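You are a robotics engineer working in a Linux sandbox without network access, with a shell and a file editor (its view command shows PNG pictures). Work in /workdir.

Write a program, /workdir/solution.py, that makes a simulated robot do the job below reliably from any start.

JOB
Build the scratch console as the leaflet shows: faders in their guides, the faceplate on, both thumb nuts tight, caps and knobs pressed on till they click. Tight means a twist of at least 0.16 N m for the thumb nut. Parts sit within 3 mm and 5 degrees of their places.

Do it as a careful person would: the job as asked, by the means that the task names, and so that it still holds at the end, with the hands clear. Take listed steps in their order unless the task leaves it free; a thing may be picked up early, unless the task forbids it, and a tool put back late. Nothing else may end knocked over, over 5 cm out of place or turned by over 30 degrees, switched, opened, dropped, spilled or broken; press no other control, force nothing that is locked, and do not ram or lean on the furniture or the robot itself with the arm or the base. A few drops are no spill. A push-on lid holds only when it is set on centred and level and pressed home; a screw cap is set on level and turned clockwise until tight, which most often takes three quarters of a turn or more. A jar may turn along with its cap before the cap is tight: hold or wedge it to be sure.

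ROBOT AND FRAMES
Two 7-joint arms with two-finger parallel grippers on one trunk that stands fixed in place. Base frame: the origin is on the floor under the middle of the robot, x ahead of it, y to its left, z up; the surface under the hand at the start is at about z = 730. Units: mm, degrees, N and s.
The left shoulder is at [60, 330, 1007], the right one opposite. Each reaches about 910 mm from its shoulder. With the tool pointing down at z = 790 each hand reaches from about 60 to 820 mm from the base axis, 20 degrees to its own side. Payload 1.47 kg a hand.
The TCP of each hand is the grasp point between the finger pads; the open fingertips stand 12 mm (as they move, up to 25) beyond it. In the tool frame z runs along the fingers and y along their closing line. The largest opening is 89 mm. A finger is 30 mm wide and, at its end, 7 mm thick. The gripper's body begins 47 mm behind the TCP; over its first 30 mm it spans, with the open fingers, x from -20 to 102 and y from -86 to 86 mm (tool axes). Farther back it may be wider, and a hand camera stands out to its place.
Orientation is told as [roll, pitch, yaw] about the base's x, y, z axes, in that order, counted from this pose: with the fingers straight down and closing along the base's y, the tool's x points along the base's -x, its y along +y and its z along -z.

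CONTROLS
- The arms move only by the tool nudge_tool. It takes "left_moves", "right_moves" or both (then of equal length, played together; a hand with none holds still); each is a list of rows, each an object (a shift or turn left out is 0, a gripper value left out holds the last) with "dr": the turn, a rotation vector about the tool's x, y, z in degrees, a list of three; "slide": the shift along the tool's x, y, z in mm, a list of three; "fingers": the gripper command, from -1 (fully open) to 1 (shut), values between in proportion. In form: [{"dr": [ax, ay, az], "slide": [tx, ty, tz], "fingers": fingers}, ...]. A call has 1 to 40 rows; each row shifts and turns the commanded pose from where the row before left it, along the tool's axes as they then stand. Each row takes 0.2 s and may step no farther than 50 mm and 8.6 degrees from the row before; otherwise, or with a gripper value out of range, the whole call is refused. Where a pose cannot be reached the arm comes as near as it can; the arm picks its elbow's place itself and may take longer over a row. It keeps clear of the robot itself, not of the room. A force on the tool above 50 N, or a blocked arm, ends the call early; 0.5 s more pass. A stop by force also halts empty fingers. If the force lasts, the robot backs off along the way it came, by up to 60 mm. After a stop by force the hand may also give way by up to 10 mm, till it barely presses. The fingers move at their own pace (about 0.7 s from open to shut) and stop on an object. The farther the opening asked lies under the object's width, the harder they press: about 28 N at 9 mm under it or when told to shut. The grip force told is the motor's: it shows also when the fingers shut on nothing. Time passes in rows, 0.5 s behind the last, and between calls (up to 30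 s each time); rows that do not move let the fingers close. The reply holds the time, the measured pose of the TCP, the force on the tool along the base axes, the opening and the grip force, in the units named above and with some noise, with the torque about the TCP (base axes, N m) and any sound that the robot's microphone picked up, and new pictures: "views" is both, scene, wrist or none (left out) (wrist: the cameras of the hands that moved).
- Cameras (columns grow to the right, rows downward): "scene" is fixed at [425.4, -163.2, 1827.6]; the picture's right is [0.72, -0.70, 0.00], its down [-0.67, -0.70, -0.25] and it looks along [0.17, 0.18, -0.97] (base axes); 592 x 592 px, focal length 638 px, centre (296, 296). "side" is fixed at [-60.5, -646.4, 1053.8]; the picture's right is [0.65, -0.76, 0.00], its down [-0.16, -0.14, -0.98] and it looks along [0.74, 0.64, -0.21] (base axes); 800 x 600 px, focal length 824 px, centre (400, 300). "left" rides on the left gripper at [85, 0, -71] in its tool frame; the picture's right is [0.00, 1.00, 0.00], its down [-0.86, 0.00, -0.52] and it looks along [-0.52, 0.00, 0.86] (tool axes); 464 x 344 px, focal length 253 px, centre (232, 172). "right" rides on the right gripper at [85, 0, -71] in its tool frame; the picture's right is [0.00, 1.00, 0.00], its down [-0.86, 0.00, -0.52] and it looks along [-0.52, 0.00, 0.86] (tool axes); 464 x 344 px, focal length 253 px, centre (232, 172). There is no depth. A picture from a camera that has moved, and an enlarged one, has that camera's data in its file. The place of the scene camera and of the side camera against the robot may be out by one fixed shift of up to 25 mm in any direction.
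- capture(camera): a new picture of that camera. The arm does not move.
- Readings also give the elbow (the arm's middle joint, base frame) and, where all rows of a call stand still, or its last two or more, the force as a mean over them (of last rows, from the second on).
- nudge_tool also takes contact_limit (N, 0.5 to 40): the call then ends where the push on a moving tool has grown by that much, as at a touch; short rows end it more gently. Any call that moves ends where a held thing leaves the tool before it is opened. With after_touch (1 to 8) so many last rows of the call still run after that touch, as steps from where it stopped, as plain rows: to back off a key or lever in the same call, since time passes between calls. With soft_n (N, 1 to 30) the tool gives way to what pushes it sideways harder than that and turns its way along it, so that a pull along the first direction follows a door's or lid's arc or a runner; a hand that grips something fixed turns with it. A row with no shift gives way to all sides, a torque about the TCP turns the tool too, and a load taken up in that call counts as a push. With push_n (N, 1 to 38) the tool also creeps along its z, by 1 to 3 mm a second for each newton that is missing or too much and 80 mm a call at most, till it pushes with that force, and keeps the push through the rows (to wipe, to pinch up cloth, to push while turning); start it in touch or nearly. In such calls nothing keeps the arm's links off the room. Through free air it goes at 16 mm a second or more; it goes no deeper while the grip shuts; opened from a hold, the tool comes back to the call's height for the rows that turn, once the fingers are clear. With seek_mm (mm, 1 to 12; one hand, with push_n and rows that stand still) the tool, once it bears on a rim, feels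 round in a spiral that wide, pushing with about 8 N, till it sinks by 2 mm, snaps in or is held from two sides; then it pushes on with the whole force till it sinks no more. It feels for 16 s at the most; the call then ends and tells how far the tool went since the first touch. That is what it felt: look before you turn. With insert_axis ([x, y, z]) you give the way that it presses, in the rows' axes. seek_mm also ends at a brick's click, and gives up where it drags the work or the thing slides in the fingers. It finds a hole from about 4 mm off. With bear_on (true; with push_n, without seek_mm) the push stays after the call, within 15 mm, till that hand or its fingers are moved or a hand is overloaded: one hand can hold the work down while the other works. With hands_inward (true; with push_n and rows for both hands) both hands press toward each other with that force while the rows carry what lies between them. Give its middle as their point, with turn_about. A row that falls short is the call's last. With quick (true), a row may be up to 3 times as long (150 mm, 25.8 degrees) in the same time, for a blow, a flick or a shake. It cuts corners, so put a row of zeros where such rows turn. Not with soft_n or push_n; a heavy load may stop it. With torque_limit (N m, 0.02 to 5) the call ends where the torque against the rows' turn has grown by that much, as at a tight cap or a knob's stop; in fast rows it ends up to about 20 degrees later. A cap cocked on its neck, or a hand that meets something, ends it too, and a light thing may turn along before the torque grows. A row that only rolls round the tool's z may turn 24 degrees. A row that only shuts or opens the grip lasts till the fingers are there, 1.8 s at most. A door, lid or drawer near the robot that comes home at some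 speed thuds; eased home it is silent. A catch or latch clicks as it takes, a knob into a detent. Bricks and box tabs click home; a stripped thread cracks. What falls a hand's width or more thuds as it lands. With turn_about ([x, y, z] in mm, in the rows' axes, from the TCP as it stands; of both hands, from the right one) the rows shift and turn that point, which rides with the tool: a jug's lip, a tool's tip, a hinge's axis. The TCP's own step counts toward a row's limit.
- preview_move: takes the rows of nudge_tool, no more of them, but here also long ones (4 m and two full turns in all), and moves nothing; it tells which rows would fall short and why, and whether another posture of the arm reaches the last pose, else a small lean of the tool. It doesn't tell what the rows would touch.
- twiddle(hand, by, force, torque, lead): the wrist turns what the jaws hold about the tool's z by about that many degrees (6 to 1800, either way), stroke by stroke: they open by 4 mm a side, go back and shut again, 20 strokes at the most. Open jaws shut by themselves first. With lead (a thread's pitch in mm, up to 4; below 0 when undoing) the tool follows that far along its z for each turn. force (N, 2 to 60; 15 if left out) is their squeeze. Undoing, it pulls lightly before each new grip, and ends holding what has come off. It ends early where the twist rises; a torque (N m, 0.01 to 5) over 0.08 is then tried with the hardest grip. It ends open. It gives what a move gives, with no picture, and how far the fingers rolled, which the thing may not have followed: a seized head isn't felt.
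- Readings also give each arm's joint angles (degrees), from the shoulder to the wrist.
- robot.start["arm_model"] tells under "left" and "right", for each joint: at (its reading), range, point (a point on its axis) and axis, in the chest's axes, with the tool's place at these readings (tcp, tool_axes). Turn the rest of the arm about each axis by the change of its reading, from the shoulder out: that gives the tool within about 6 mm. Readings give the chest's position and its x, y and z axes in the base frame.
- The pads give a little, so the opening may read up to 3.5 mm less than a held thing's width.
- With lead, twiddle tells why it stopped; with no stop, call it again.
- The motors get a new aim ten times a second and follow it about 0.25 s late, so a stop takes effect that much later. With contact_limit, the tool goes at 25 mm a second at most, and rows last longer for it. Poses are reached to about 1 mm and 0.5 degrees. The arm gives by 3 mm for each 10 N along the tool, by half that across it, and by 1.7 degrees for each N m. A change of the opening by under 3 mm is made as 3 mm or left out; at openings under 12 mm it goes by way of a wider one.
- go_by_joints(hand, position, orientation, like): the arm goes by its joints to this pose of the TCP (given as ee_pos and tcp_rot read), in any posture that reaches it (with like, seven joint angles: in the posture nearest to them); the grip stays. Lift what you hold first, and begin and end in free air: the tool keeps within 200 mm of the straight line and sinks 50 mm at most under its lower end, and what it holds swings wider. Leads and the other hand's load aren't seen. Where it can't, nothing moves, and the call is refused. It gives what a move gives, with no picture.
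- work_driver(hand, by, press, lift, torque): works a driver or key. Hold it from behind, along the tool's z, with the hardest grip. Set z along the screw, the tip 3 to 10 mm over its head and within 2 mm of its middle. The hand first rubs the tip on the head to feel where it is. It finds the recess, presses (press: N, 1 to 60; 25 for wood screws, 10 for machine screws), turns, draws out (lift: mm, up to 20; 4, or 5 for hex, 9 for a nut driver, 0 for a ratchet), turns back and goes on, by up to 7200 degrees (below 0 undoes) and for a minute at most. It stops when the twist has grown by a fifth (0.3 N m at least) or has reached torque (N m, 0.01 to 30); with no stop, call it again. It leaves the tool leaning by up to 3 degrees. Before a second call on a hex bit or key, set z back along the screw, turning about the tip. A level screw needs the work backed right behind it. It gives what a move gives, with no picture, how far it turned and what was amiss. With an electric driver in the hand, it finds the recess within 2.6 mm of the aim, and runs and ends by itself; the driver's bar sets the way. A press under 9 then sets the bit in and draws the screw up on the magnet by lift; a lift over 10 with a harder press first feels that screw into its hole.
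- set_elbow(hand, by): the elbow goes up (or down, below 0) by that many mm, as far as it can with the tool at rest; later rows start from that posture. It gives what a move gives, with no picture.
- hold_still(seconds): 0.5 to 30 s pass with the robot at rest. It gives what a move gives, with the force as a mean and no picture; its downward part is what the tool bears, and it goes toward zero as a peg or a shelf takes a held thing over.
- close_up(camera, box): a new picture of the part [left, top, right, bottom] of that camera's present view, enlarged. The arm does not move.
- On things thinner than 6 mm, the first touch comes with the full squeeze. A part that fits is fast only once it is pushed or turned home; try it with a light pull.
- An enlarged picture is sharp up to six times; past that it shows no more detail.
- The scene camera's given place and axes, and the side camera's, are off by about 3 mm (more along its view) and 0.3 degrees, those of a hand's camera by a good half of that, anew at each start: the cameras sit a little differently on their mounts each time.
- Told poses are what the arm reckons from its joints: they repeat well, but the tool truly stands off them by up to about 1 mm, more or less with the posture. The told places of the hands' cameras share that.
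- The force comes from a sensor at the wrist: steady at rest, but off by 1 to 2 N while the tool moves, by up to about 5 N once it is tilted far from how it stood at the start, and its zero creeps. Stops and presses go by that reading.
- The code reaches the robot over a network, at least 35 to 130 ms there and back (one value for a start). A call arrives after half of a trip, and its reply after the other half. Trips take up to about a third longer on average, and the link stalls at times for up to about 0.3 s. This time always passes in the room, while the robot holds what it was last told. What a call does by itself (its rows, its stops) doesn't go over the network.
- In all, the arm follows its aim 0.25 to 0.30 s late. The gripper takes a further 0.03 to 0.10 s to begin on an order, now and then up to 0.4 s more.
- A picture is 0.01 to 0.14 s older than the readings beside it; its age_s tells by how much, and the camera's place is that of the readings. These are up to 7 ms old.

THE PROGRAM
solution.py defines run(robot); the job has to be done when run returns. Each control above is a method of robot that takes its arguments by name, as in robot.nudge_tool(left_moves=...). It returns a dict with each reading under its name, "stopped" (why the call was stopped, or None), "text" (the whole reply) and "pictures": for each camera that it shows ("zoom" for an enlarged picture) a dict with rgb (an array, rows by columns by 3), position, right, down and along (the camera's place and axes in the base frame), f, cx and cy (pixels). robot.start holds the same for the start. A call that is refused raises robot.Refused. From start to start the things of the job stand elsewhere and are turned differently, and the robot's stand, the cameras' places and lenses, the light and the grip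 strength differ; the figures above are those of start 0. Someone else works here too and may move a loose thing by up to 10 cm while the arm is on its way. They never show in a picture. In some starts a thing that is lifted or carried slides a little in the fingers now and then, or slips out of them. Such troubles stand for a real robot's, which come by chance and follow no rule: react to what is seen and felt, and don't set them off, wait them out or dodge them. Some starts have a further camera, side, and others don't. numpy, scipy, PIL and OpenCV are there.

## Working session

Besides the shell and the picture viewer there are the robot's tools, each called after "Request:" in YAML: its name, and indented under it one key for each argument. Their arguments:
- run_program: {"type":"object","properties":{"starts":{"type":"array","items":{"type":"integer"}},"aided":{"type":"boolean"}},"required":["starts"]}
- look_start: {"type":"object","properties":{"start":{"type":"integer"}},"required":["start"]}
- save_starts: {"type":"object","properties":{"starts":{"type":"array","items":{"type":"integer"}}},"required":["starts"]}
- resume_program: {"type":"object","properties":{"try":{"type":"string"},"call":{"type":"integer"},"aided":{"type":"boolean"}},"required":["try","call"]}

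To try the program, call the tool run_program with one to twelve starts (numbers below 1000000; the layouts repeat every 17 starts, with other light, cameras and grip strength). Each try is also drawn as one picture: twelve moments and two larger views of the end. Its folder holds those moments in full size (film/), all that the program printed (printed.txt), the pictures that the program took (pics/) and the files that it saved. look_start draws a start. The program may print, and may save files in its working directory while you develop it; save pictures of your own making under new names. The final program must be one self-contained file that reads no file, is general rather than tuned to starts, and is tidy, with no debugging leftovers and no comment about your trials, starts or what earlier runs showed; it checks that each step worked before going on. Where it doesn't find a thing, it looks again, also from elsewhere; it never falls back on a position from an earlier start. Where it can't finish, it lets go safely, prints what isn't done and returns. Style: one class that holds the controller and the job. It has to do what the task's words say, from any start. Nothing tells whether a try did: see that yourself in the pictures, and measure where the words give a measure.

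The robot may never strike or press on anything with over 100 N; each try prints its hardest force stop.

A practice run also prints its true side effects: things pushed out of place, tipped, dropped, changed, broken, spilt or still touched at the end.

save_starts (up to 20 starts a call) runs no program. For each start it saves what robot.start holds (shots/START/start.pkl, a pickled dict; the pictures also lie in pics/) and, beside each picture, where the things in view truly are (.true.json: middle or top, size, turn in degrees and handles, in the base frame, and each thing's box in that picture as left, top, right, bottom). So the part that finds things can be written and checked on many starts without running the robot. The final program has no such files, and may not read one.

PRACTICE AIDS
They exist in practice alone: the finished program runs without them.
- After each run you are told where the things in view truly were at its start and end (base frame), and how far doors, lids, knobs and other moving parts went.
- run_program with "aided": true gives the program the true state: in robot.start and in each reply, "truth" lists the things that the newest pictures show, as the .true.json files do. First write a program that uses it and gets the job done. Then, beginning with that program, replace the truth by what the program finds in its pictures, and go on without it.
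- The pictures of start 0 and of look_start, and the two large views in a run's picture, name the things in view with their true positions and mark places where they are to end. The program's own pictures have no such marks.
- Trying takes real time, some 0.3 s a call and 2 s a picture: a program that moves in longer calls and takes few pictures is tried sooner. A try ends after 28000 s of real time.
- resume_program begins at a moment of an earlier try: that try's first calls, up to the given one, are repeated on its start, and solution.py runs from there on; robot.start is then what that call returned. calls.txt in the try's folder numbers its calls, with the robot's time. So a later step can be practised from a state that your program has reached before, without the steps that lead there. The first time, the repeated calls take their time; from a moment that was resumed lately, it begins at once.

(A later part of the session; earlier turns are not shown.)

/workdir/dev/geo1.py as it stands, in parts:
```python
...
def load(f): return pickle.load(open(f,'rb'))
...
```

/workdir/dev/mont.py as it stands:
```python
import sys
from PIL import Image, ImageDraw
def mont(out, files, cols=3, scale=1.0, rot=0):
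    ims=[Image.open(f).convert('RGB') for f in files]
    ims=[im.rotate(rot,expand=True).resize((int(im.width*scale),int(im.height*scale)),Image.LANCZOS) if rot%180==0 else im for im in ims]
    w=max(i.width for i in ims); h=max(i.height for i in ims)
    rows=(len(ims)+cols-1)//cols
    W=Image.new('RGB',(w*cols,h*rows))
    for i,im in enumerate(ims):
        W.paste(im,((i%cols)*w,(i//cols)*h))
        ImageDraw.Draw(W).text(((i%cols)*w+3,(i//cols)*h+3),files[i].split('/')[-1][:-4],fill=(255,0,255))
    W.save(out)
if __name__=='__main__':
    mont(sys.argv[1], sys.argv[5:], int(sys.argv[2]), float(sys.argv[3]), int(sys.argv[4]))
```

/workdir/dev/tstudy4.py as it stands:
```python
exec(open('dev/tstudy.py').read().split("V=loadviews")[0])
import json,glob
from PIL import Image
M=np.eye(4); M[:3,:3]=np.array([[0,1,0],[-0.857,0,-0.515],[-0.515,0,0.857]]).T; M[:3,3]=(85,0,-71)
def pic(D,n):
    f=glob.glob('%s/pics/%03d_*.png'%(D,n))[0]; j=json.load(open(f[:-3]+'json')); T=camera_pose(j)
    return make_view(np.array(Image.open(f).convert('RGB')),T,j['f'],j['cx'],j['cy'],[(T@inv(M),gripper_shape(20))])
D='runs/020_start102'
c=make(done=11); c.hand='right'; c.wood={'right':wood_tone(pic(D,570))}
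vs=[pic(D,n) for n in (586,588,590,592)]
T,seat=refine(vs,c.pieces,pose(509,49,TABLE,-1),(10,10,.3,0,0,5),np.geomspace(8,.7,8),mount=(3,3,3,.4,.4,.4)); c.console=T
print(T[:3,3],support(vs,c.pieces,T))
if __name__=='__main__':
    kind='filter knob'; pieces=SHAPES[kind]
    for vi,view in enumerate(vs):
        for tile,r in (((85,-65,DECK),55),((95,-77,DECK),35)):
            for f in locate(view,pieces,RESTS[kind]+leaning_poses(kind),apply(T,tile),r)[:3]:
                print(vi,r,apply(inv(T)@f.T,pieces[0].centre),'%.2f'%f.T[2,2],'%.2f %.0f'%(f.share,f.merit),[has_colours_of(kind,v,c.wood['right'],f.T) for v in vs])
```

```bash
cd /workdir && ls runs/030_start107/pics | head -8; ls runs/030_start107/film; sed -n 225,400p runs/030_start107/calls.txt | awk '{printf "%s:%s:%s  ", $1,$2,substr($4,1,7)} END {print ""}'; ls runs/030_start107/pics | grep png | sed -n 50,130p | tr '\n' ' '
```

```text
000_left.json
000_left.png
000_right.json
000_right.png
000_scene.json
000_scene.png
000_side.json
000_side.png
00_0s.png
01_119s.png
02_329s.png
03_1095s.png
04_1698s.png
05_2605s.png
06_4212s.png
07_5209s.png
08_6426s.png
09_7903s.png
10_9745s.png
11_11915s.png
225:423.1:close_u  226:430.0:nudge_t  227:431.0:nudge_t  228:433.4:nudge_t  229:433.4:capture  230:433.5:close_u  231:436.9:nudge_t  232:438.4:nudge_t  233:439.8:nudge_t  234:441.6:nudge_t  235:445.9:nudge_t  236:445.9:capture  237:446.1:close_u  238:448.6:nudge_t  239:450.2:nudge_t  240:451.8:nudge_t  241:513.6:twiddle  242:573.6:twiddle  243:606.9:twiddle  244:607.9:nudge_t  245:609.5:nudge_t  246:609.6:close_u  247:610.8:nudge_t  248:613.8:nudge_t  249:613.9:capture  250:613.9:close_u  251:617.3:nudge_t  252:618.9:nudge_t  253:620.3:nudge_t  254:622.0:nudge_t  255:626.1:nudge_t  256:626.1:capture  257:626.3:close_u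  258:628.9:nudge_t  259:630.5:nudge_t  260:632.0:nudge_t  261:694.0:twiddle  262:753.5:twiddle  263:785.6:twiddle  264:786.6:nudge_t  265:788.2:nudge_t  266:788.2:close_u  267:791.5:nudge_t  268:791.6:capture  269:791.6:close_u  270:793.7:nudge_t  271:798.1:nudge_t  272:798.1:capture  273:798.2:close_u  274:801.4:nudge_t  275:803.0:nudge_t  276:804.2:nudge_t  277:806.0:nudge_t  278:809.4:nudge_t  279:810.6:nudge_t  280:812.2:nudge_t  281:818.2:nudge_t  282:818.3:capture  283:818.4:close_u  284:822.7:nudge_t  285:822.8:capture  286:824.4:nudge_t  287:824.5:capture  288:826.9:nudge_t  289:826.9:capture  290:830.1:nudge_t  291:830.2:capture  292:832.6:nudge_t  293:832.6:capture  294:837.1:nudge_t  295:837.1:capture  296:840.3:nudge_t  297:840.4:capture  298:844.6:nudge_t  299:844.6:capture  300:849.5:nudge_t  301:849.5:capture  302:854.4:nudge_t  303:854.4:capture  304:858.0:nudge_t  305:858.1:capture  306:858.1:close_u  307:861.3:nudge_t  308:865.3:nudge_t  309:865.3:close_u  310:869.9:nudge_t  311:870.0:close_u  312:872.4:nudge_t  313:872.4:close_u  314:876.0:nudge_t  315:876.1:close_u  316:907.1:nudge_t  317:913.0:nudge_t  318:913.0:close_u  319:915.4:nudge_t  320:915.5:close_u  321:918.5:nudge_t  322:918.5:close_u  323:922.2:nudge_t  324:922.2:close_u  325:934.6:nudge_t  326:940.8:nudge_t  327:940.9:close_u  328:945.5:nudge_t  329:945.5:close_u  330:947.9:nudge_t  331:948.0:close_u  332:951.8:nudge_t  333:951.8:close_u  334:982.8:nudge_t  335:989.2:nudge_t  336:989.3:close_u  337:993.9:nudge_t  338:993.9:close_u  339:996.4:nudge_t  340:996.4:close_u  341:1000.0:nudge_t  342:1000.1:close_u  343:1034.2:nudge_t  344:1034.3:capture  345:1034.4:close_u  346:1038.0:nudge_t  347:1038.0:capture  348:1038.1:close_u  349:1040.5:nudge_t  350:1043.4:go_by_j  351:1046.3:nudge_t  352:1046.4:capture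  353:1048.2:nudge_t  354:1048.3:capture  355:1051.1:nudge_t  356:1051.2:capture  357:1054.4:nudge_t  358:1054.4:capture  359:1058.2:nudge_t  360:1058.3:capture  361:1062.5:nudge_t  362:1062.6:capture  363:1066.4:nudge_t  364:1066.4:capture  365:1069.8:nudge_t  366:1069.9:capture  367:1071.1:nudge_t  368:1073.2:go_by_j  369:1075.7:nudge_t  370:1075.8:capture  371:1079.6:nudge_t  372:1079.7:capture  373:1083.5:nudge_t  374:1083.5:capture  375:1083.6:close_u  376:1086.3:nudge_t  377:1090.3:nudge_t  378:1090.4:close_u  379:1095.0:nudge_t  380:1095.0:close_u  381:1097.4:nudge_t  382:1097.5:close_u  383:1101.1:nudge_t  384:1101.2:close_u  385:1132.1:nudge_t  386:1138.0:nudge_t  387:1138.1:close_u  388:1140.5:nudge_t  389:1140.5:close_u  390:1143.5:nudge_t  391:1143.6:close_u  392:1147.2:nudge_t  393:1147.2:close_u  394:1158.6:nudge_t  395:1164.8:nudge_t  396:1164.8:close_u  397:1169.4:nudge_t  398:1169.5:close_u  399:1171.9:nudge_t  400:1171.9:close_u  
1022_zoom.png 1024_right.png 1025_zoom.png 1028_right.png 1030_right.png 1032_right.png 1034_right.png 1036_right.png 1038_right.png 103_zoom.png 1040_right.png 1042_right.png 1044_right.png 1046_right.png 1049_zoom.png 1053_zoom.png 1055_zoom.png 1057_zoom.png 1059_right.png 105_zoom.png 1060_zoom.png 1062_right.png 1065_right.png 1067_right.png 1069_right.png 1071_right.png 1073_right.png 1075_right.png 1077_right.png 1081_right.png 1083_right.png 1085_right.png 1086_zoom.png 1089_zoom.png 108_right.png 1091_zoom.png 1093_zoom.png 1095_zoom.png 1098_zoom.png 109_zoom.png 1100_zoom.png 1102_zoom.png 1104_zoom.png 1107_zoom.png 1109_zoom.png 1111_zoom.png 1113_zoom.png 1116_zoom.png 1119_zoom.png 1121_zoom.png 1123_zoom.png 1125_right.png 1126_zoom.png 112_right.png 1130_right.png 1131_zoom.png 1134_right.png 1136_right.png 1138_right.png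 113_zoom.png 1140_right.png 1142_right.png 1144_right.png 1146_right.png 1150_right.png 1152_right.png 1154_right.png 1157_zoom.png 1159_zoom.png 115_right.png 1161_zoom.png 1163_zoom.png 1165_right.png 1166_zoom.png 1168_right.png 1170_right.png 1174_right.png 1176_right.png 1178_right.png 1180_right.png 1182_right.png 
```

```bash
cd /workdir && P=runs/030_start107/pics && python3 dev/mont.py tmp/m.png 4 0.8 0 $P/266_zoom.png $P/268_right.png $P/269_zoom.png $P/272_right.png $P/273_zoom.png $P/282_right.png $P/283_zoom.png $P/285_right.png $P/287_right.png $P/289_right.png $P/291_right.png $P/293_right.png $P/295_right.png $P/297_right.png $P/299_right.png $P/301_right.png; for n in 268_right 272_right 282_right 285_right 287_right 289_right 291_right 293_right 295_right 297_right 299_right 301_right; do python3 -c "
import json,sys
d=json.load(open('$P/$n.json'));print('$n',{k:d[k] for k in ('position','along')})"; done
```

```text
289_right {'position': [629.7, -349.4, 881.6], 'along': [-0.5139, 0.0156, -0.8577]}Traceback (most recent call last):
  File "/workdir/dev/mont.py", line 14, in <module>
    mont(sys.argv[1], sys.argv[5:], int(sys.argv[2]), float(sys.argv[3]), int(sys.argv[4]))
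    ~~~~^^^^^^^^^^^^^^^^^^^^^^^^^^^^^^^^^^^^^^^^^^^^^^^^^^^^^^^^^^^^^^^^^^^^^^^^^^^^^^^^^^^
  File "/workdir/dev/mont.py", line 4, in mont
    ims=[Image.open(f).convert('RGB') for f in files]
         ~~~~~~~~~~^^^
    fp = builtins.open(filename, "rb")
FileNotFoundError: [Errno 2] No such file or directory: 'runs/030_start107/pics/268_right.png'
Traceback (most recent call last):
  File "<string>", line 3, in <module>
    d=json.load(open('runs/030_start107/pics/268_right.json'));print('268_right',{k:d[k] for k in ('position','along')})
                ~~~~^^^^^^^^^^^^^^^^^^^^^^^^^^^^^^^^^^^^^^^^^
FileNotFoundError: [Errno 2] No such file or directory: 'runs/030_start107/pics/268_right.json'
Traceback (most recent call last):
  File "<string>", line 3, in <module>
    d=json.load(open('runs/030_start107/pics/272_right.json'));print('272_right',{k:d[k] for k in ('position','along')})
                ~~~~^^^^^^^^^^^^^^^^^^^^^^^^^^^^^^^^^^^^^^^^^
FileNotFoundError: [Errno 2] No such file or directory: 'runs/030_start107/pics/272_right.json'
Traceback (most recent call last):
  File "<string>", line 3, in <module>
    d=json.load(open('runs/030_start107/pics/282_right.json'));print('282_right',{k:d[k] for k in ('position','along')})
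                ~~~~^^^^^^^^^^^^^^^^^^^^^^^^^^^^^^^^^^^^^^^^^
FileNotFoundError: [Errno 2] No such file or directory: 'runs/030_start107/pics/282_right.json'
Traceback (most recent call last):
  File "<string>", line 3, in <module>
    d=json.load(open('runs/030_start107/pics/285_right.json'));print('285_right',{k:d[k] for k in ('position','along')})
                ~~~~^^^^^^^^^^^^^^^^^^^^^^^^^^^^^^^^^^^^^^^^^
FileNotFoundError: [Errno 2] No such file or directory: 'runs/030_start107/pics/285_right.json'
Traceback (most recent call last):
  File "<string>", line 3, in <module>
    d=json.load(open('runs/030_start107/pics/287_right.json'));print('287_right',{k:d[k] for k in ('position','along')})
                ~~~~^^^^^^^^^^^^^^^^^^^^^^^^^^^^^^^^^^^^^^^^^
FileNotFoundError: [Errno 2] No such file or directory: 'runs/030_start107/pics/287_right.json'
Traceback (most recent call last):
  File "<string>", line 3, in <module>
    d=json.load(open('runs/030_start107/pics/291_right.json'));print('291_right',{k:d[k] for k in ('position','along')})
                ~~~~^^^^^^^^^^^^^^^^^^^^^^^^^^^^^^^^^^^^^^^^^
FileNotFoundError: [Errno 2] No such file or directory: 'runs/030_start107/pics/291_right.json'
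Traceback (most recent call last):
  File "<string>", line 3, in <module>
    d=json.load(open('runs/030_start107/pics/293_right.json'));print('293_right',{k:d[k] for k in ('position','along')})
                ~~~~^^^^^^^^^^^^^^^^^^^^^^^^^^^^^^^^^^^^^^^^^
FileNotFoundError: [Errno 2] No such file or directory: 'runs/030_start107/pics/293_right.json'
Traceback (most recent call last):
  File "<string>", line 3, in <module>
    d=json.load(open('runs/030_start107/pics/295_right.json'));print('295_right',{k:d[k] for k in ('position','along')})
                ~~~~^^^^^^^^^^^^^^^^^^^^^^^^^^^^^^^^^^^^^^^^^
FileNotFoundError: [Errno 2] No such file or directory: 'runs/030_start107/pics/295_right.json'
Traceback (most recent call last):
  File "<string>", line 3, in <module>
    d=json.load(open('runs/030_start107/pics/297_right.json'));print('297_right',{k:d[k] for k in ('position','along')})
                ~~~~^^^^^^^^^^^^^^^^^^^^^^^^^^^^^^^^^^^^^^^^^
FileNotFoundError: [Errno 2] No such file or directory: 'runs/030_start107/pics/297_right.json'
Traceback (most recent call last):
  File "<string>", line 3, in <module>
    d=json.load(open('runs/030_start107/pics/299_right.json'));print('299_right',{k:d[k] for k in ('position','along')})
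                ~~~~^^^^^^^^^^^^^^^^^^^^^^^^^^^^^^^^^^^^^^^^^
FileNotFoundError: [Errno 2] No such file or directory: 'runs/030_start107/pics/299_right.json'
Traceback (most recent call last):
  File "<string>", line 3, in <module>
    d=json.load(open('runs/030_start107/pics/301_right.json'));print('301_right',{k:d[k] for k in ('position','along')})
                ~~~~^^^^^^^^^^^^^^^^^^^^^^^^^^^^^^^^^^^^^^^^^
FileNotFoundError: [Errno 2] No such file or directory: 'runs/030_start107/pics/301_right.json'
```

View /workdir/tmp/m.png

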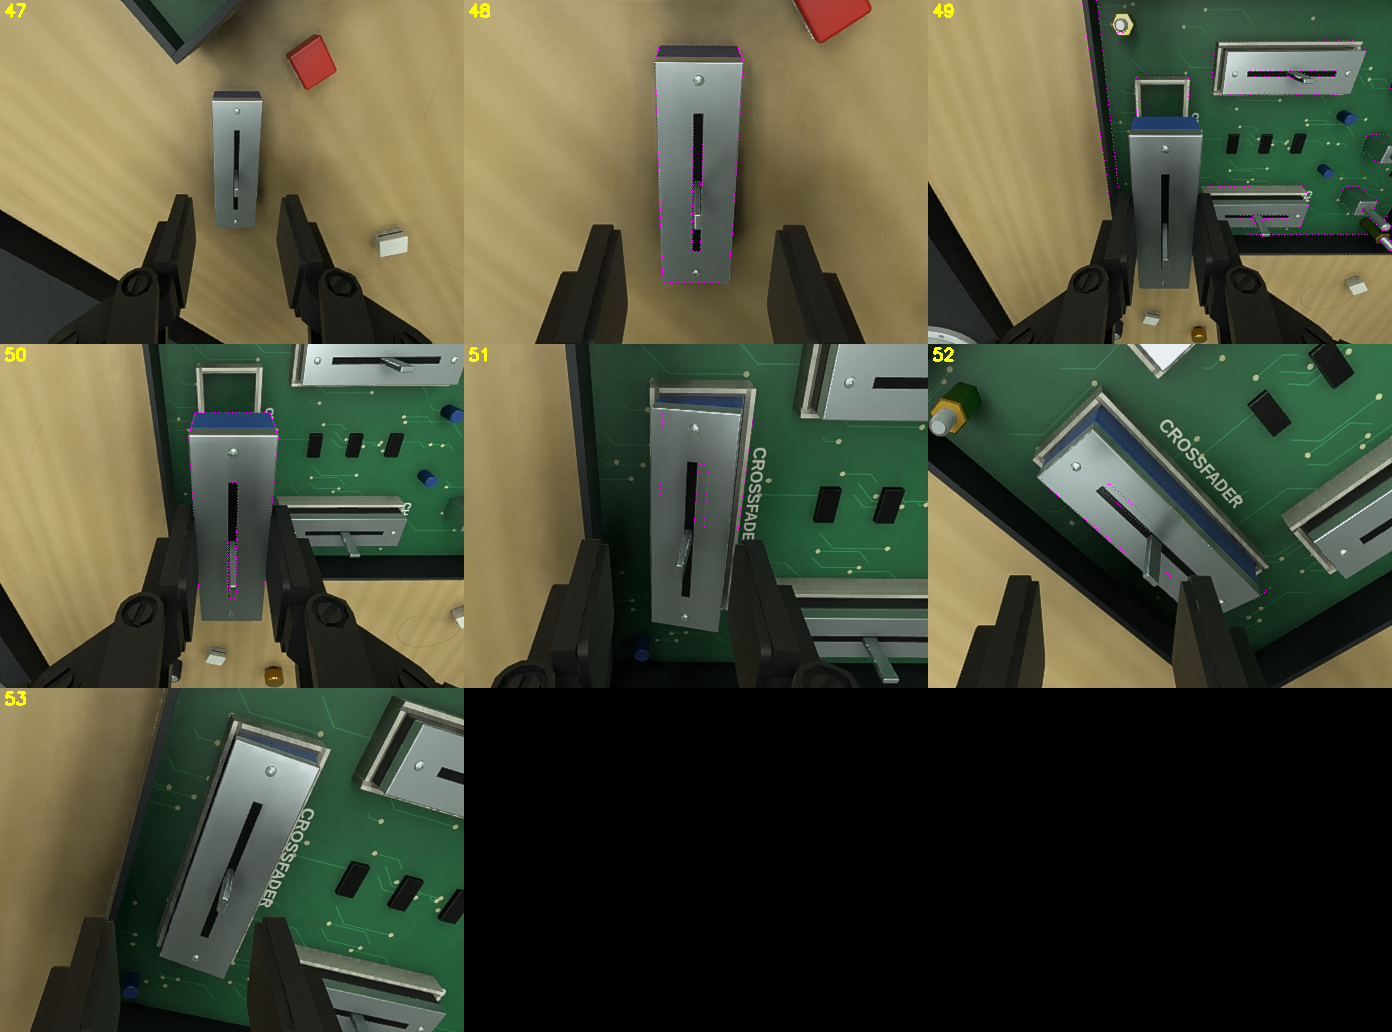

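```bash
cd /workdir && P=runs/030_start107/pics && ls $P | grep png | sort -n | awk -F_ '$1>240 && $1<330' | tr '\n' ' '; echo; cat $P/289_right.json; echo; python3 - <<'E'
import json,glob,os
P='runs/030_start107/pics'
fs=sorted(glob.glob(P+'/*.json'),key=lambda f:int(os.path.basename(f).split('_')[0]))
for f in fs:
    n=int(os.path.basename(f).split('_')[0])
    if 255<n<400:
        d=json.load(open(f)); print(os.path.basename(f), d['position'], d['along'], d.get('f'))
E
```

```text
243_zoom.png 261_zoom.png 265_right.png 266_zoom.png 273_right.png 274_zoom.png 286_zoom.png 289_right.png 290_zoom.png 296_right.png 297_zoom.png 308_zoom.png 310_right.png 311_zoom.png 315_right.png 316_zoom.png 325_right.png 326_zoom.png 328_right.png 
{"position": [629.7, -349.4, 881.6], "right": [-0.0287, -0.9996, -0.001], "down": [-0.8574, 0.0241, 0.5141], "along": [-0.5139, 0.0156, -0.8577], "f": 253.2, "cx": 232.0, "cy": 172.0, "age_s": 0.025}
261_zoom.json [499.9, -41.8, 943.4] [0.5123, -0.0334, -0.8582] 253.2
265_right.json [565.5, -568.1, 880.4] [-0.4677, 0.2176, -0.8567] 253.2
266_zoom.json [565.5, -568.1, 880.4] [-0.4677, 0.2175, -0.8568] 777.8
273_right.json [762.9, -101.0, 943.9] [-0.4811, -0.1761, -0.8588] 253.2
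274_zoom.json [763.3, -101.6, 943.5] [-0.4813, -0.1755, -0.8588] 599.5
286_zoom.json [734.7, -61.4, 945.1] [-0.297, -0.4229, -0.8562] 773.1
289_right.json [629.7, -349.4, 881.6] [-0.5139, 0.0156, -0.8577] 253.2
290_zoom.json [629.7, -349.3, 881.6] [-0.5139, 0.0155, -0.8577] 783.4
296_right.json [536.0, 88.5, 943.6] [-0.3785, -0.3508, -0.8566] 253.2
297_zoom.json [536.1, 88.3, 943.6] [-0.3785, -0.3508, -0.8566] 599.5
308_zoom.json [560.1, 38.1, 943.6] [-0.528, -0.0525, -0.8476] 757.5
310_right.json [391.0, 98.9, 885.6] [0.2345, 0.0593, -0.9703] 253.2
311_zoom.json [391.0, 98.9, 885.7] [0.2345, 0.0593, -0.9703] 851.5
315_right.json [509.9, 166.4, 876.9] [-0.1352, -0.5018, -0.8543] 253.2
316_zoom.json [509.9, 166.4, 877.0] [-0.1352, -0.5018, -0.8544] 862.6
325_right.json [695.6, -279.5, 856.6] [-0.2574, 0.6706, -0.6958] 253.2
326_zoom.json [695.6, -279.5, 856.6] [-0.2573, 0.6705, -0.6958] 837.7
328_right.json [657.9, -188.1, 1051.2] [-0.0189, -0.0009, -0.9998] 253.2
330_right.json [588.2, -172.1, 1050.7] [-0.0189, -0.0021, -0.9998] 253.2
332_right.json [787.9, -171.0, 1051.4] [-0.0191, -0.0084, -0.9998] 253.2
334_right.json [586.7, -420.3, 1050.3] [-0.0144, 0.0036, -0.9999] 253.2
336_right.json [787.4, -422.2, 1051.4] [-0.0198, 0.0057, -0.9998] 253.2
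339_right.json [590.1, 78.7, 1050.0] [-0.0151, -0.013, -0.9998] 253.2
341_right.json [378.6, -170.8, 1050.8] [-0.0171, 0.0142, -0.9997] 253.2
343_right.json [788.2, 77.4, 1051.0] [-0.0137, -0.0106, -0.9998] 253.2
345_right.json [380.4, -419.9, 1053.0] [-0.0065, 0.0177, -0.9998] 253.2
347_right.json [377.6, 77.8, 1050.2] [-0.0063, -0.0141, -0.9999] 253.2
349_right.json [714.3, -83.0, 1051.0] [-0.0186, -0.0067, -0.9998] 253.2
350_zoom.json [714.2, -83.0, 1051.0] [-0.0185, -0.0068, -0.9998] 679.2
353_zoom.json [492.3, 45.6, 1017.8] [0.2438, -0.4591, -0.8543] 253.2
355_zoom.json [569.2, -58.1, 1017.1] [-0.0204, 0.0042, -0.9998] 253.2
357_zoom.json [684.3, 4.2, 1017.7] [-0.4523, -0.2453, -0.8574] 253.2
359_zoom.json [610.2, -179.1, 1018.0] [-0.2444, 0.4535, -0.8571] 253.2
363_zoom.json [536.5, -13.7, 951.4] [0.1819, -0.4812, -0.8575] 580.8
365_zoom.json [602.5, -126.7, 950.9] [-0.0021, -0.0206, -0.9998] 500.0
367_zoom.json [721.9, -78.5, 952.9] [-0.4797, -0.1813, -0.8584] 444.5
369_zoom.json [625.7, -251.1, 951.1] [-0.1874, 0.4843, -0.8547] 580.8
372_zoom.json [417.8, -11.9, 1018.1] [0.2311, -0.4636, -0.8553] 253.2
374_zoom.json [490.8, -116.4, 1017.2] [-0.0135, -0.0011, -0.9999] 253.2
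376_zoom.json [609.8, -59.4, 1017.4] [-0.4617, -0.2296, -0.8568] 253.2
378_zoom.json [529.7, -240.6, 1017.5] [-0.2311, 0.4663, -0.8539] 253.2
382_zoom.json [400.3, 100.5, 1016.6] [0.3216, -0.4099, -0.8535] 253.2
384_zoom.json [494.5, 13.8, 1017.2] [-0.0218, -0.0033, -0.9997] 253.2
386_zoom.json [596.4, 92.9, 1018.1] [-0.4026, -0.3175, -0.8586] 253.2
388_zoom.json [556.4, -100.4, 1018.0] [-0.3204, 0.4057, -0.856] 253.2
390_right.json [713.9, 81.0, 972.4] [-0.281, -0.4358, -0.8551] 253.2
391_zoom.json [713.9, 81.0, 972.3] [-0.281, -0.4358, -0.8551] 883.5
394_right.json [601.3, -0.6, 971.1] [0.242, -0.0048, -0.9702] 253.2
395_zoom.json [601.3, -0.6, 971.1] [0.242, -0.005, -0.9702] 871.2
399_right.json [589.8, -3.0, 1052.5] [-0.0113, -0.0103, -0.9999] 253.2
```

```bash
cd /workdir && P=runs/030_start107/pics && python3 dev/mont.py tmp/m.png 4 0.8 0 $P/310_right.png $P/311_zoom.png $P/315_right.png $P/316_zoom.png $P/325_right.png $P/326_zoom.png $P/328_right.png $P/339_right.png $P/341_right.png $P/347_right.png $P/349_right.png $P/350_zoom.png $P/390_right.png $P/391_zoom.png $P/394_right.png $P/395_zoom.png; grep -n -i "heard\|left the" -r runs/030_start107/printed.txt | head
```

```text
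(no output)
```

View /workdir/tmp/m.png

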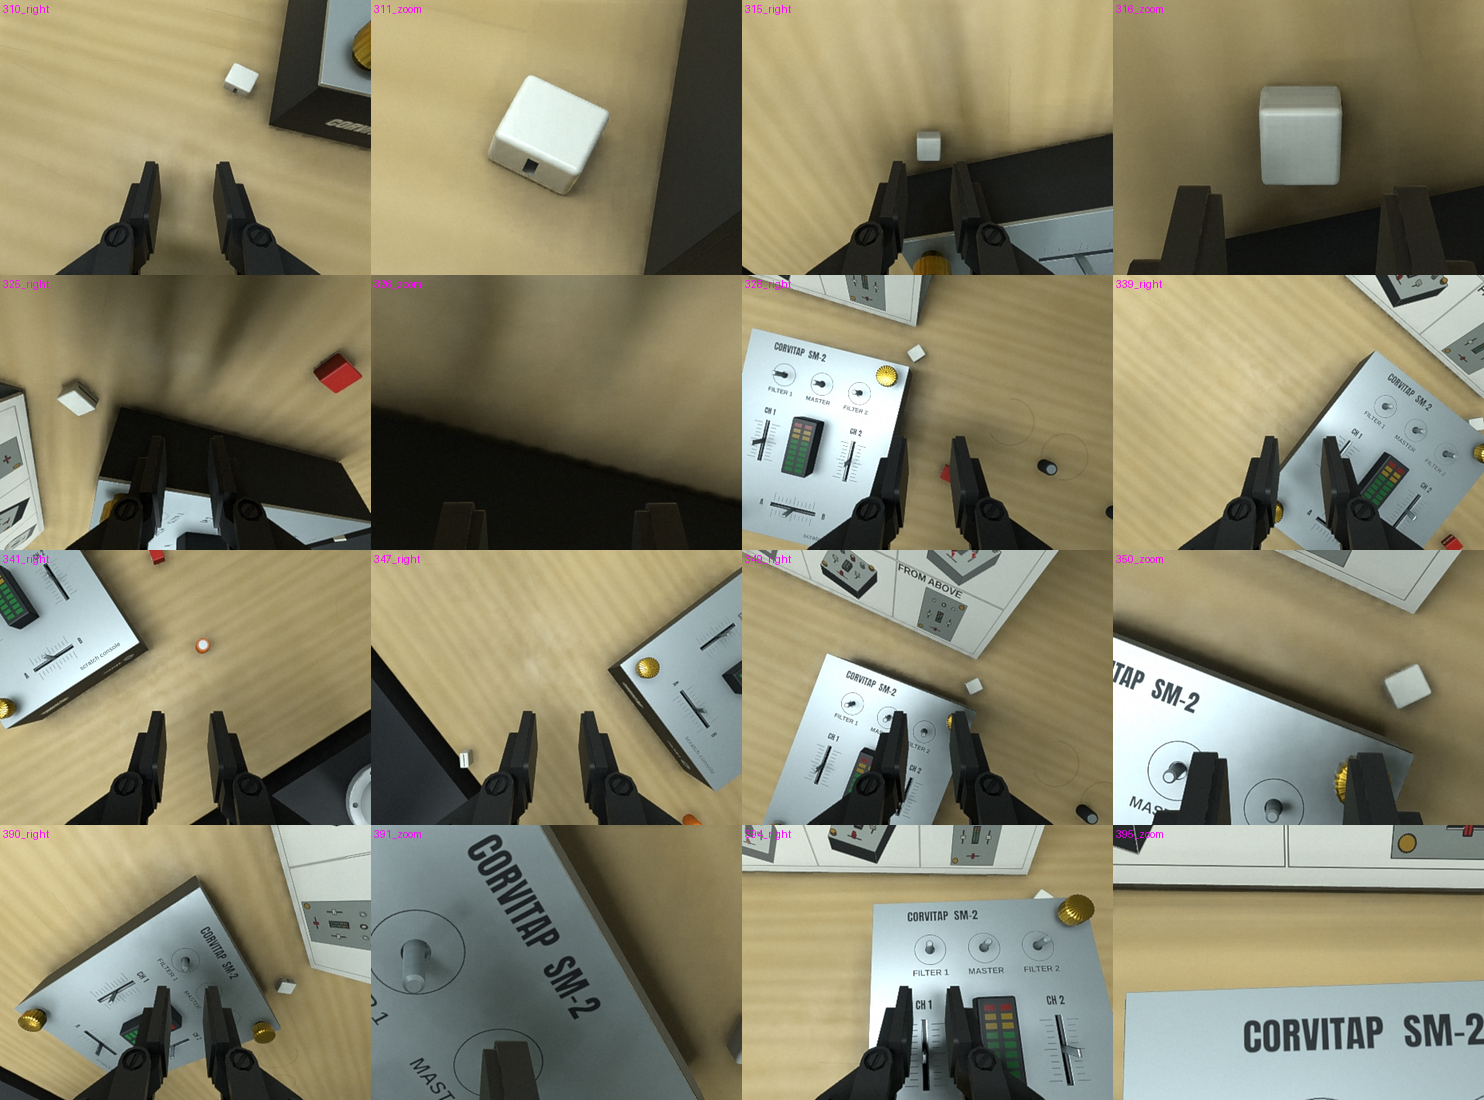

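View /workdir/runs/030_start118/film.png

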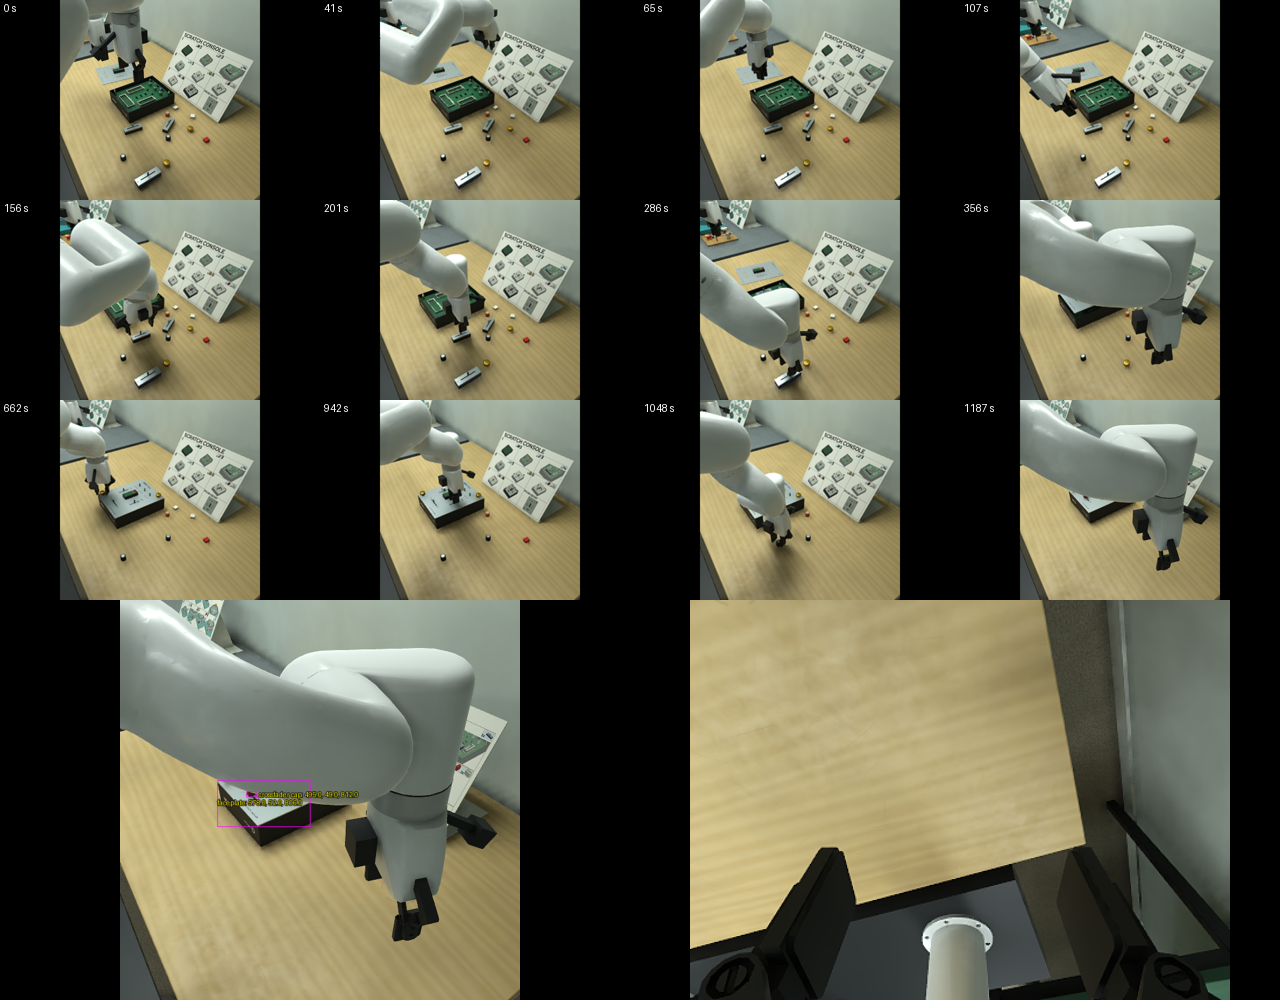

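```bash
cd /workdir; ls dev; cat dev/build.sh; cat dev/drops.py; cat dev/footer.py 2>/dev/null | head -170; for d in runs/030_start*; do echo $d $(stat -c %y $d/film.png | cut -c12-19); done
```

```text
base.py
build.sh
drops.py
e1.py
e10.py
e11.py
e2.py
e3.py
e4.py
e5.py
e6.py
e7.py
e8.py
e9.py
ed.py
entries.py
flips.py
footer.py
g4.py
g5.py
g6.py
g7.py
geo1.py
geo2.py
geo3.py
lay.py
layouts.json
lib2.py
loops.py
mont.py
plan.py
seeks.py
sv.py
t1.py
t10.py
t11.py
t12.py
t2.py
t20.py
t21.py
t22.py
t3.py
t4.py
t5.py
t6.py
t7.py
t8.py
t9.py
tcol.py
thold.py
tinspect.py
tpath.py
tstudy.py
tstudy2.py
tstudy3.py
tstudy4.py
tstudy5.py
tswing.py
tswing2.py
tswing3.py
unused.py
vt.py
#!/bin/bash
# dev/build.sh        -> final file;  dev/build.sh dev [extra.py] -> with the logging footer
cd /workdir
cat src/a_model.py src/b_vision.py src/c_*.py > solution.py
if [ "$1" = dev ]; then
  echo "
_LOUD = 'survey find_console calibrate fit fetch pick put_down move_aside inspect haul present enter_place press_with_fingertips tighten sitting resume recover reset_posture put_console_back study look_down make_room'.split()" >> solution.py
  cat dev/footer.py >> solution.py
  [ -n "$2" ] && cat "$2" >> solution.py
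fi
python3 -c "import ast;ast.parse(open('solution.py').read())"

# ---- DEV ONLY: open the fingers in mid-move now and then, to practise recovery
_rng = np.random.default_rng(); _DROPS = {}; _nudge = Console.nudge
_PROB = 0.50
def _nudged(self, rows, **o):
    import sys
    names = [sys._getframe(k).f_code.co_name for k in range(1, 7)]
    key = len(self.done)
    if (self.held and self.gripping() and len(rows) > 6 and 'seek_mm' not in o and _DROPS.get(key, 0) < 2
            and 'travel' in names and _rng.random() < (_PROB * 1.5 if 'present' in names else _PROB / 3)):
        _DROPS[key] = _DROPS.get(key, 0) + 1
        n = len(rows) - 2; k = max(int(n * _rng.random() ** 0.4), 2)
        rows = [dict(r) for r in rows[:k + 2]]
        rows[k - 1]['fingers'] = float(1 - 2 * (self.held.width + 10) / FULL_OPENING)
        _log('DROP', self.held.kind, k, n)
        _nudge(self, rows + [{}], **o)
        print('drop %s t%.0f at %s' % (self.held.kind, self.now['clock'], _s(inv(self.console) @ self.tool())))
        self.grip(0)
        raise RuntimeError('the held thing left the tool (dev)')
    return _nudge(self, rows, **o)
Console.nudge = _nudged


# ======================= DEV FOOTER (never in the final file) =======================
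import time as _t, pickle as _p, traceback as _tb, os as _os
from PIL import Image as _I
np.set_printoptions(suppress=True, precision=1, linewidth=200)
_LOG = open('log.txt', 'w'); _D = [0]; _C = [None]; _N = [0]
def _log(*a): print('  ' * _D[0] + ' '.join(str(x) for x in a), file=_LOG, flush=True)
def _s(x):
    if isinstance(x, np.ndarray) and x.shape == (4, 4):
        up = np.degrees(np.arccos(min(1, abs(x[2, 2]))))
        return '<%.1f %.1f %.1f x%.0f%s>' % (*x[:3, 3], bearing(x[:3, 0] if up < 70 else x[:3, 2]), ' t%.0f' % up if up > 1.5 else '')
    if isinstance(x, SimpleNamespace):
        d = vars(x)
        if 'rgb' in d: return 'view%d' % d.get('n', -1)
        if 'up' in d: return 'grasp(%s w%.0f o%.0f)' % (_s(x.tool), x.width, d.get('opening', 0))
        if 'place' in d: return x.kind
        if 'T' in d: return '%s%s%s' % (d.get('kind', ''), _s(x.T), ' %.2f/%.0f' % (x.share, x.merit) if 'share' in d else '')
        return 'ns'
    if isinstance(x, (tuple, list)): return '(' + ','.join(_s(y) for y in x[:4]) + ')'
    if isinstance(x, np.ndarray) and x.ndim == 2: return 'array'
    if isinstance(x, float): return '%.2f' % x
    return str(x)
def _state(c):
    return '@%s F%s o%.1f t%.0f' % (_s(c.tool()), np.array(c.read('ft_force')), c.read('opening'), c.now['clock'])
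def _wrap(name, quiet=False):
    f = getattr(Console, name)
    def g(self, *a, **k):
        if not quiet: _log(name, *[_s(x) for x in a], k or '')
        _D[0] += 1; t0 = _t.process_time()
        try:
            r = f(self, *a, **k)
        except Exception as e:
            _D[0] -= 1
            if not getattr(e, 'seen', 0):
                e.seen = 1; _log('!!', name, repr(e), _state(self), self.read('joint angles'))
                print('!! t%.0f %s: %s' % (self.now['clock'], name, str(e)[:90]))
                if not isinstance(e, RuntimeError): _log(_tb.format_exc())
            raise
        _D[0] -= 1; dt = _t.process_time() - t0
        if quiet == 'state': _log(name, *[_s(x) for x in a], '->', _s(r), _state(self))
        elif quiet == 'joints': _log(name, *[_s(x) for x in a], _state(self), np.round(self.read('joint angles')).astype(int))
        elif quiet or r is not None: _log(name, '->', _s(r), 'cpu%.1f' % dt if dt > 1 else '')
        return r
    setattr(Console, name, g)
for _n in _LOUD:
    if hasattr(Console, _n): _wrap(_n)
for _n in ('feel', 'grip'): _wrap(_n, 'state')
for _n in ('travel', 'swing'): _wrap(_n, 'joints')
for _n in ('fitting_grasp', 'moving_plan', 'placing', 'fit_console', 'check_hold', 'height', 'find'): _wrap(_n, True)
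_forget = Console.forget
def _forgetd(self, part):
    import sys
    if sys._getframe(1).f_code.co_name not in ('pick', 'resume'): _log('FORGET', _s(part), 'by', sys._getframe(1).f_code.co_name, 'view', len(_V) - 1)
    return _forget(self, part)
Console.forget = _forgetd
_enter = Console.enter
def _enterd(self, part):
    old = list(self.parts); _enter(self, part)
    gone = [_s(p) for p in old if not any(p is q for q in self.parts)]
    if gone: _log('REPLACED', gone, 'by', _s(part))
Console.enter = _enterd
_P = [0]; _press = Console.press
def _pressd(self, *a):
    _P[0] = 1
    try: return _press(self, *a)
    finally: _P[0] = 0
Console.press = _pressd
_give = Console.give_way
def _gived(self, *a):
    _P[0] = 1; _log('give_way', _state(self))
    try: return _give(self, *a)
    finally: _P[0] = 0; _log('gave', _state(self))
Console.give_way = _gived
_drag = Console.drag
def _dragd(self, *a):
    _P[0] = 1
    try: return _drag(self, *a)
    finally: _P[0] = 0
Console.drag = _dragd
_cmd = Console.command
def _command(self, control, **a):
    _C[0] = self; r = _cmd(self, control, **a); _N[0] += 1
    known = ('clock', 'left_', 'right_', 'chest', 'truth', 'stops so far', 'left joints', 'right joints')
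    ex = [l[:110] for l in r['text'].split('\n') if l.strip() and not l.startswith(known) and 'as was asked' not in l]
    if control not in ('capture', 'close_up') and (ex or 'seek_mm' in a or _P[0]): _log('>> call', _N[0], ex, _state(self))
    self.truth = r.get('truth') or getattr(self, 'truth', None)
    return r
Console.command = _command
_V = []; _LAST = [None]
_view = Console.view
def _viewd(self, *a, **k):
    v = _view(self, *a, **k); v.n = len(_V); v.fits = []; v.meta = dict(hand=self.hand, wood=self.wood.get(self.hand), console=self.console, done=len(self.done), truth=getattr(self, 'truth', None), tool=self.tool(), opening=self.read('opening'), parts=[(p.kind, p.T.copy()) for p in self.parts], room=self.room, table=self.table); _LAST[0] = v
    _V.append({**{k: x for k, x in vars(v).items() if k not in ('soft', 'screened', 'wood')}, 'rgb': cv2.imencode('.png', v.rgb.astype(np.uint8))[1]}); return v
Console.view = _viewd
_hold = Console.check_hold
def _holdd(self):
    _Q[0] += 1
    try: r = _hold(self)
    finally: _Q[0] -= 1
    support([_LAST[0]], SHAPES[self.held.kind], self.tool() @ self.held.hold); return r
Console.check_hold = _holdd
_refine, _support, _recognise = refine, support, recognise
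_Q = [0]
def support(views, pieces, T):
    r = _support(views, pieces, T)
    if not _Q[0]:
        _log('support', _s(views), _s(T), '%.2f %.0f' % r)
        for v in views: v.fits.append((T, list(pieces)))
    return r
def refine(*a, **k):
    r = _refine(*a, **k)
    if k.get('mount'): _log('seat', r[1][:3, 3], np.round(turn_vector(r[1]), 2).tolist())
    return r
_ft = fit_tilted
def fit_tilted(views, pieces, guesses):
    _Q[0] += 1
    try: r = _ft(views, pieces, guesses)
    finally: _Q[0] -= 1
    for f in sorted(r, key=lambda f: -f.merit)[:3][::-1]:
        _log('tilted', _s(views), _s(f))
        for v in views: v.fits.append((f.T, list(pieces)))
    return r
_locate = locate
def locate(*a, **k):
    _Q[0] += 1
    try: r = _locate(*a, **k)
    finally: _Q[0] -= 1
    if not _Q[0] and r: _log('locate', _s(a[0]), _s(r[0])); a[0].fits.append((r[0].T, list(a[1])))
    return r
def recognise(view, wood, kinds, centre, radius, *a, **k):
    _Q[0] += 1
    try: r = _recognise(view, wood, kinds, centre, radius, *a, **k)
    finally: _Q[0] -= 1
    _log('recognise', _s(view), centre, '%.0f' % radius, '->', _s(r))
    if r: view.fits.append((r.T, SHAPES[r.kind]))
    return r
_run = run
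def run(robot):
    t0 = _t.time()
    try: _run(robot)
    finally:
        _p.dump(_V, open('views.pkl', 'wb')); import resource
        print('calls %d views %d clock %.0f cpu %.0f real %.0f MB %.0f' % (_N[0], len(_V), _C[0].now['clock'], _t.process_time(), _t.time() - t0, resource.getrusage(resource.RUSAGE_SELF).ru_maxrss / 1024))
runs/030_start107 00:00:00
runs/030_start108 00:00:00
runs/030_start109 00:00:00
runs/030_start110 00:00:00
runs/030_start111 00:00:00
runs/030_start112 00:00:00
runs/030_start113 00:00:00
runs/030_start114 00:00:00
runs/030_start115 00:00:00
runs/030_start116 00:00:00
runs/030_start117 00:00:00
runs/030_start118 00:00:00
```

```bash
cd /workdir && F=""; for s in 110 117 118; do P=runs/030_start$s/pics; F="$F $(ls $P | grep '_right.png' | sort -n | tail -3 | sed "s#^#$P/#" | tr '\n' ' ')"; done; echo $F; python3 dev/mont.py tmp/m.png 3 1 0 $F
```

```text
runs/030_start110/pics/552_right.png runs/030_start110/pics/572_right.png runs/030_start110/pics/579_right.png runs/030_start117/pics/551_right.png runs/030_start117/pics/569_right.png runs/030_start117/pics/586_right.png runs/030_start118/pics/539_right.png runs/030_start118/pics/558_right.png runs/030_start118/pics/575_right.png
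```

View /workdir/tmp/m.png

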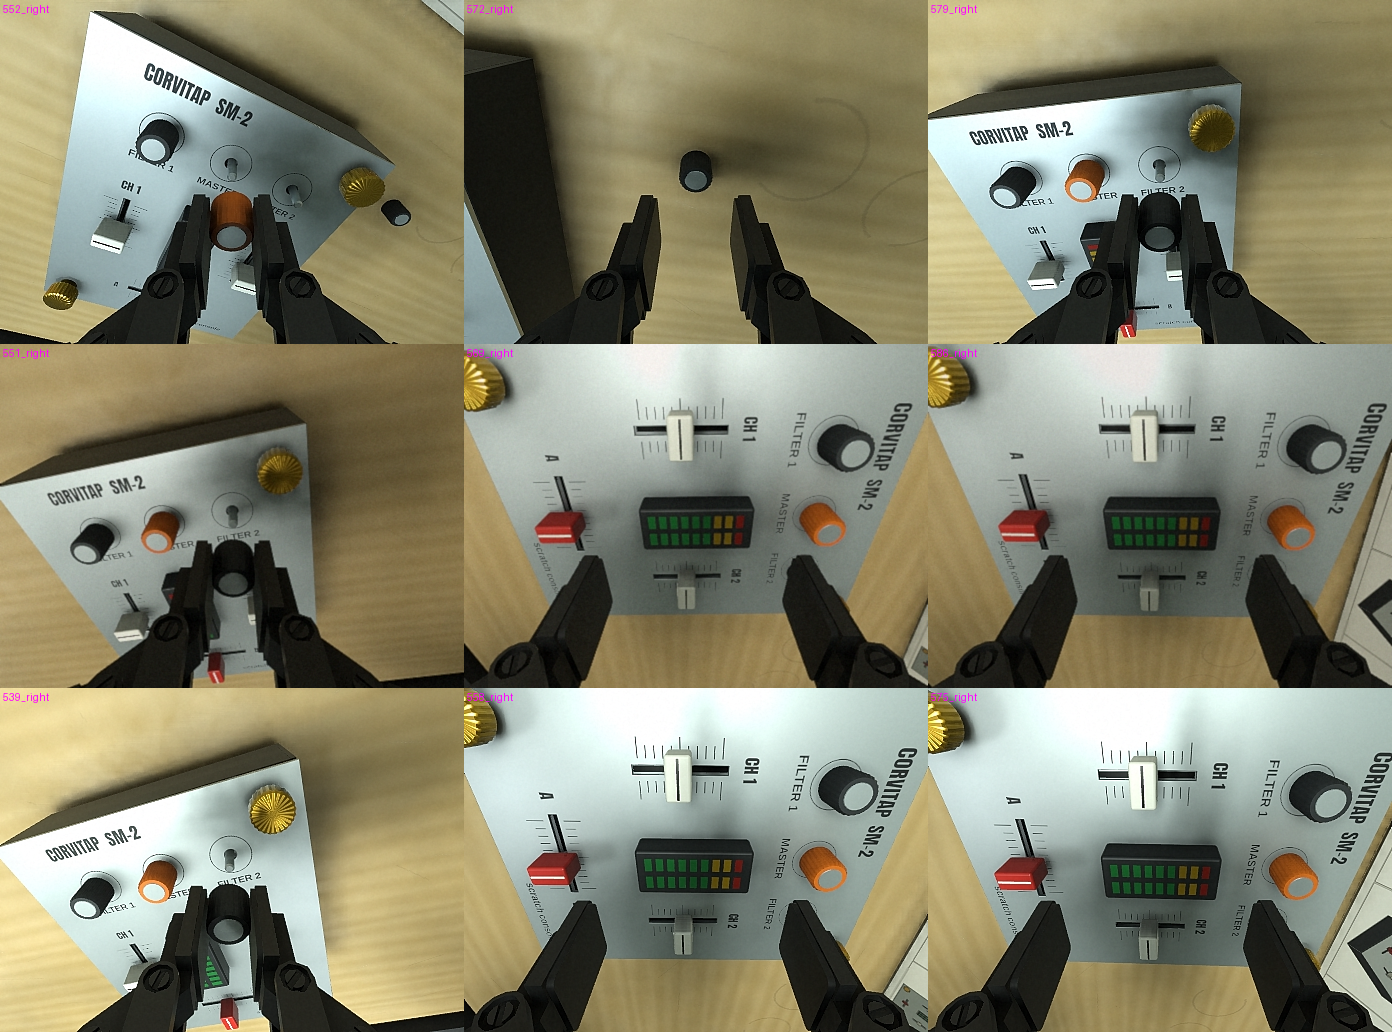

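```bash
cd /workdir && cat dev/tstudy5.py | head -60; cat dev/plan.py; cat dev/ed.py; ls shots | head -30
```

```text
__name__='x'
exec(open('dev/tstudy4.py').read())
tiles = apply(c.console, list(itertools.product((0, -85, 85), (0, -65, 65), [RIM])))
for kind in ('filter knob','channel cap','thumb nut'):
    for v in vs: v.screens=v.screens[:1]
    c.parts=[]; t=time.time(); c.study(kind,vs,tiles,(DECK,SHAFT_TOP)); print(kind,[(middle(p),p.T[2,2]) for p in c.parts],time.time()-t)
    if c.parts and kind=='filter knob':
        g=c.fitting_grasp(c.parts[0],STEPS[11]); print(g and (g.tool[:3,3],g.opening,heading_of(g.tool)))
"""offline planner coverage: plan.py kind n [console_x console_y done]"""
import sys, pickle, time
exec(open('src/a_model.py').read()+open('src/b_vision.py').read()+open('src/c_console.py').read())
np.set_printoptions(suppress=True,precision=1,linewidth=170)
def make(cx=560,cy=0,done=4):
    robot=SimpleNamespace(start=pickle.load(open('shots/0/start.pkl','rb')))
    c=Console(robot); c.console=pose(cx,cy,TABLE); c.done=STEPS[:done]
    for s in c.done: c.pieces+=s.pieces
    c.table=np.array([(225,-540),(1050,-540),(1050,800),(225,800)],np.float32)
    c.room=[(pose(z=TABLE),[piece('block',0,0,3000,3000,-100,GRAZE-MARGIN),piece('block',0,-790,3000,100,0,1000),piece('block',1250,0,100,3000,0,1000)]),
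            (pose(900,0,TABLE)@turn(y=17),[piece('block',60,0,63,215,-10,275)])]
    return c
def solve(c,part,step):
    trace=[]
    for _ in range(8):
        c.hand=hands_for(part.kind)[0]; part.sure=True
        if c.fitting_grasp(part,step): return trace,True
        for c.hand in hands_for(part.kind):
            plan=c.moving_plan(part)
            if plan: break
        if not plan:
            def haul(shift): c.console=pose(*shift)@c.console; trace.append('haul%s'%shift[:2].round())
            c.haul=haul
            try: c.make_room(part); continue
            except RuntimeError: return trace,False
        g,goal=plan; part.T=goal@g.hold; part.T=levelling(part.kind,part.T,middle(part))@part.T; part.T=raised(part.T,TABLE-underside(part))
        trace.append(c.hand[0]+'%.0f'%part.T[2,2])
    return trace,False
if __name__=='__main__':
    rng=np.random.default_rng(); c=make(*map(int,sys.argv[3:])); kind=sys.argv[1]; step=next(s for s in STEPS if s.kind==kind)
    n=0; t0=time.time(); import collections; cnt=collections.Counter()
    while n<int(sys.argv[2]):
        k=rng.integers(len(RESTS[kind])); x,y=(rng.uniform(240,880),rng.uniform(-530,350)) if rng.random()<0.3 else c.console[:2,3]+rng.uniform(-1,1,2)*(175,150)
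        on=abs(x-c.console[0,3])<115 and abs(y-c.console[1,3])<90
        z=TABLE+(DECK if c.plate_on() else rng.choice([BOARD,GUIDE]))*on
        part=SimpleNamespace(kind=kind,T=pose(x,y,z,rng.uniform(0,360))@RESTS[kind][k][0])
        if clearance(apply(part.T,SKINS[kind]),c.obstacles()[1:])<-0.01: continue
        n+=1; c.parts=[part]; C0=c.console; tr,ok=solve(c,part,step); c.console=C0; cnt[len(tr) if ok else 'fail']+=1
        if not ok or len(tr)>4 or 'haul' in str(tr): print('FAIL' if not ok else 'long',k,round(x),round(y),round(z-TABLE),tr)
    print(kind,cnt,'%.1fs each'%((time.time()-t0)/n))
def sub(path, pairs):
    s=open(path).read()
    for a,b in pairs:
        assert s.count(a)==1,(s.count(a),a)
        s=s.replace(a,b)
    open(path,'w').write(s)
def between(path, a, b, text):
    s=open(path).read(); i=s.index(a); j=s.index(b,i)
    open(path,'w').write(s[:i]+text+s[j:])
A,B,C,F='src/a_model.py','src/b_vision.py','src/c_console.py','dev/footer.py'
0
1
10
11
12
13
14
15
16
2
3
4
5
6
61
63
7
8
9
```

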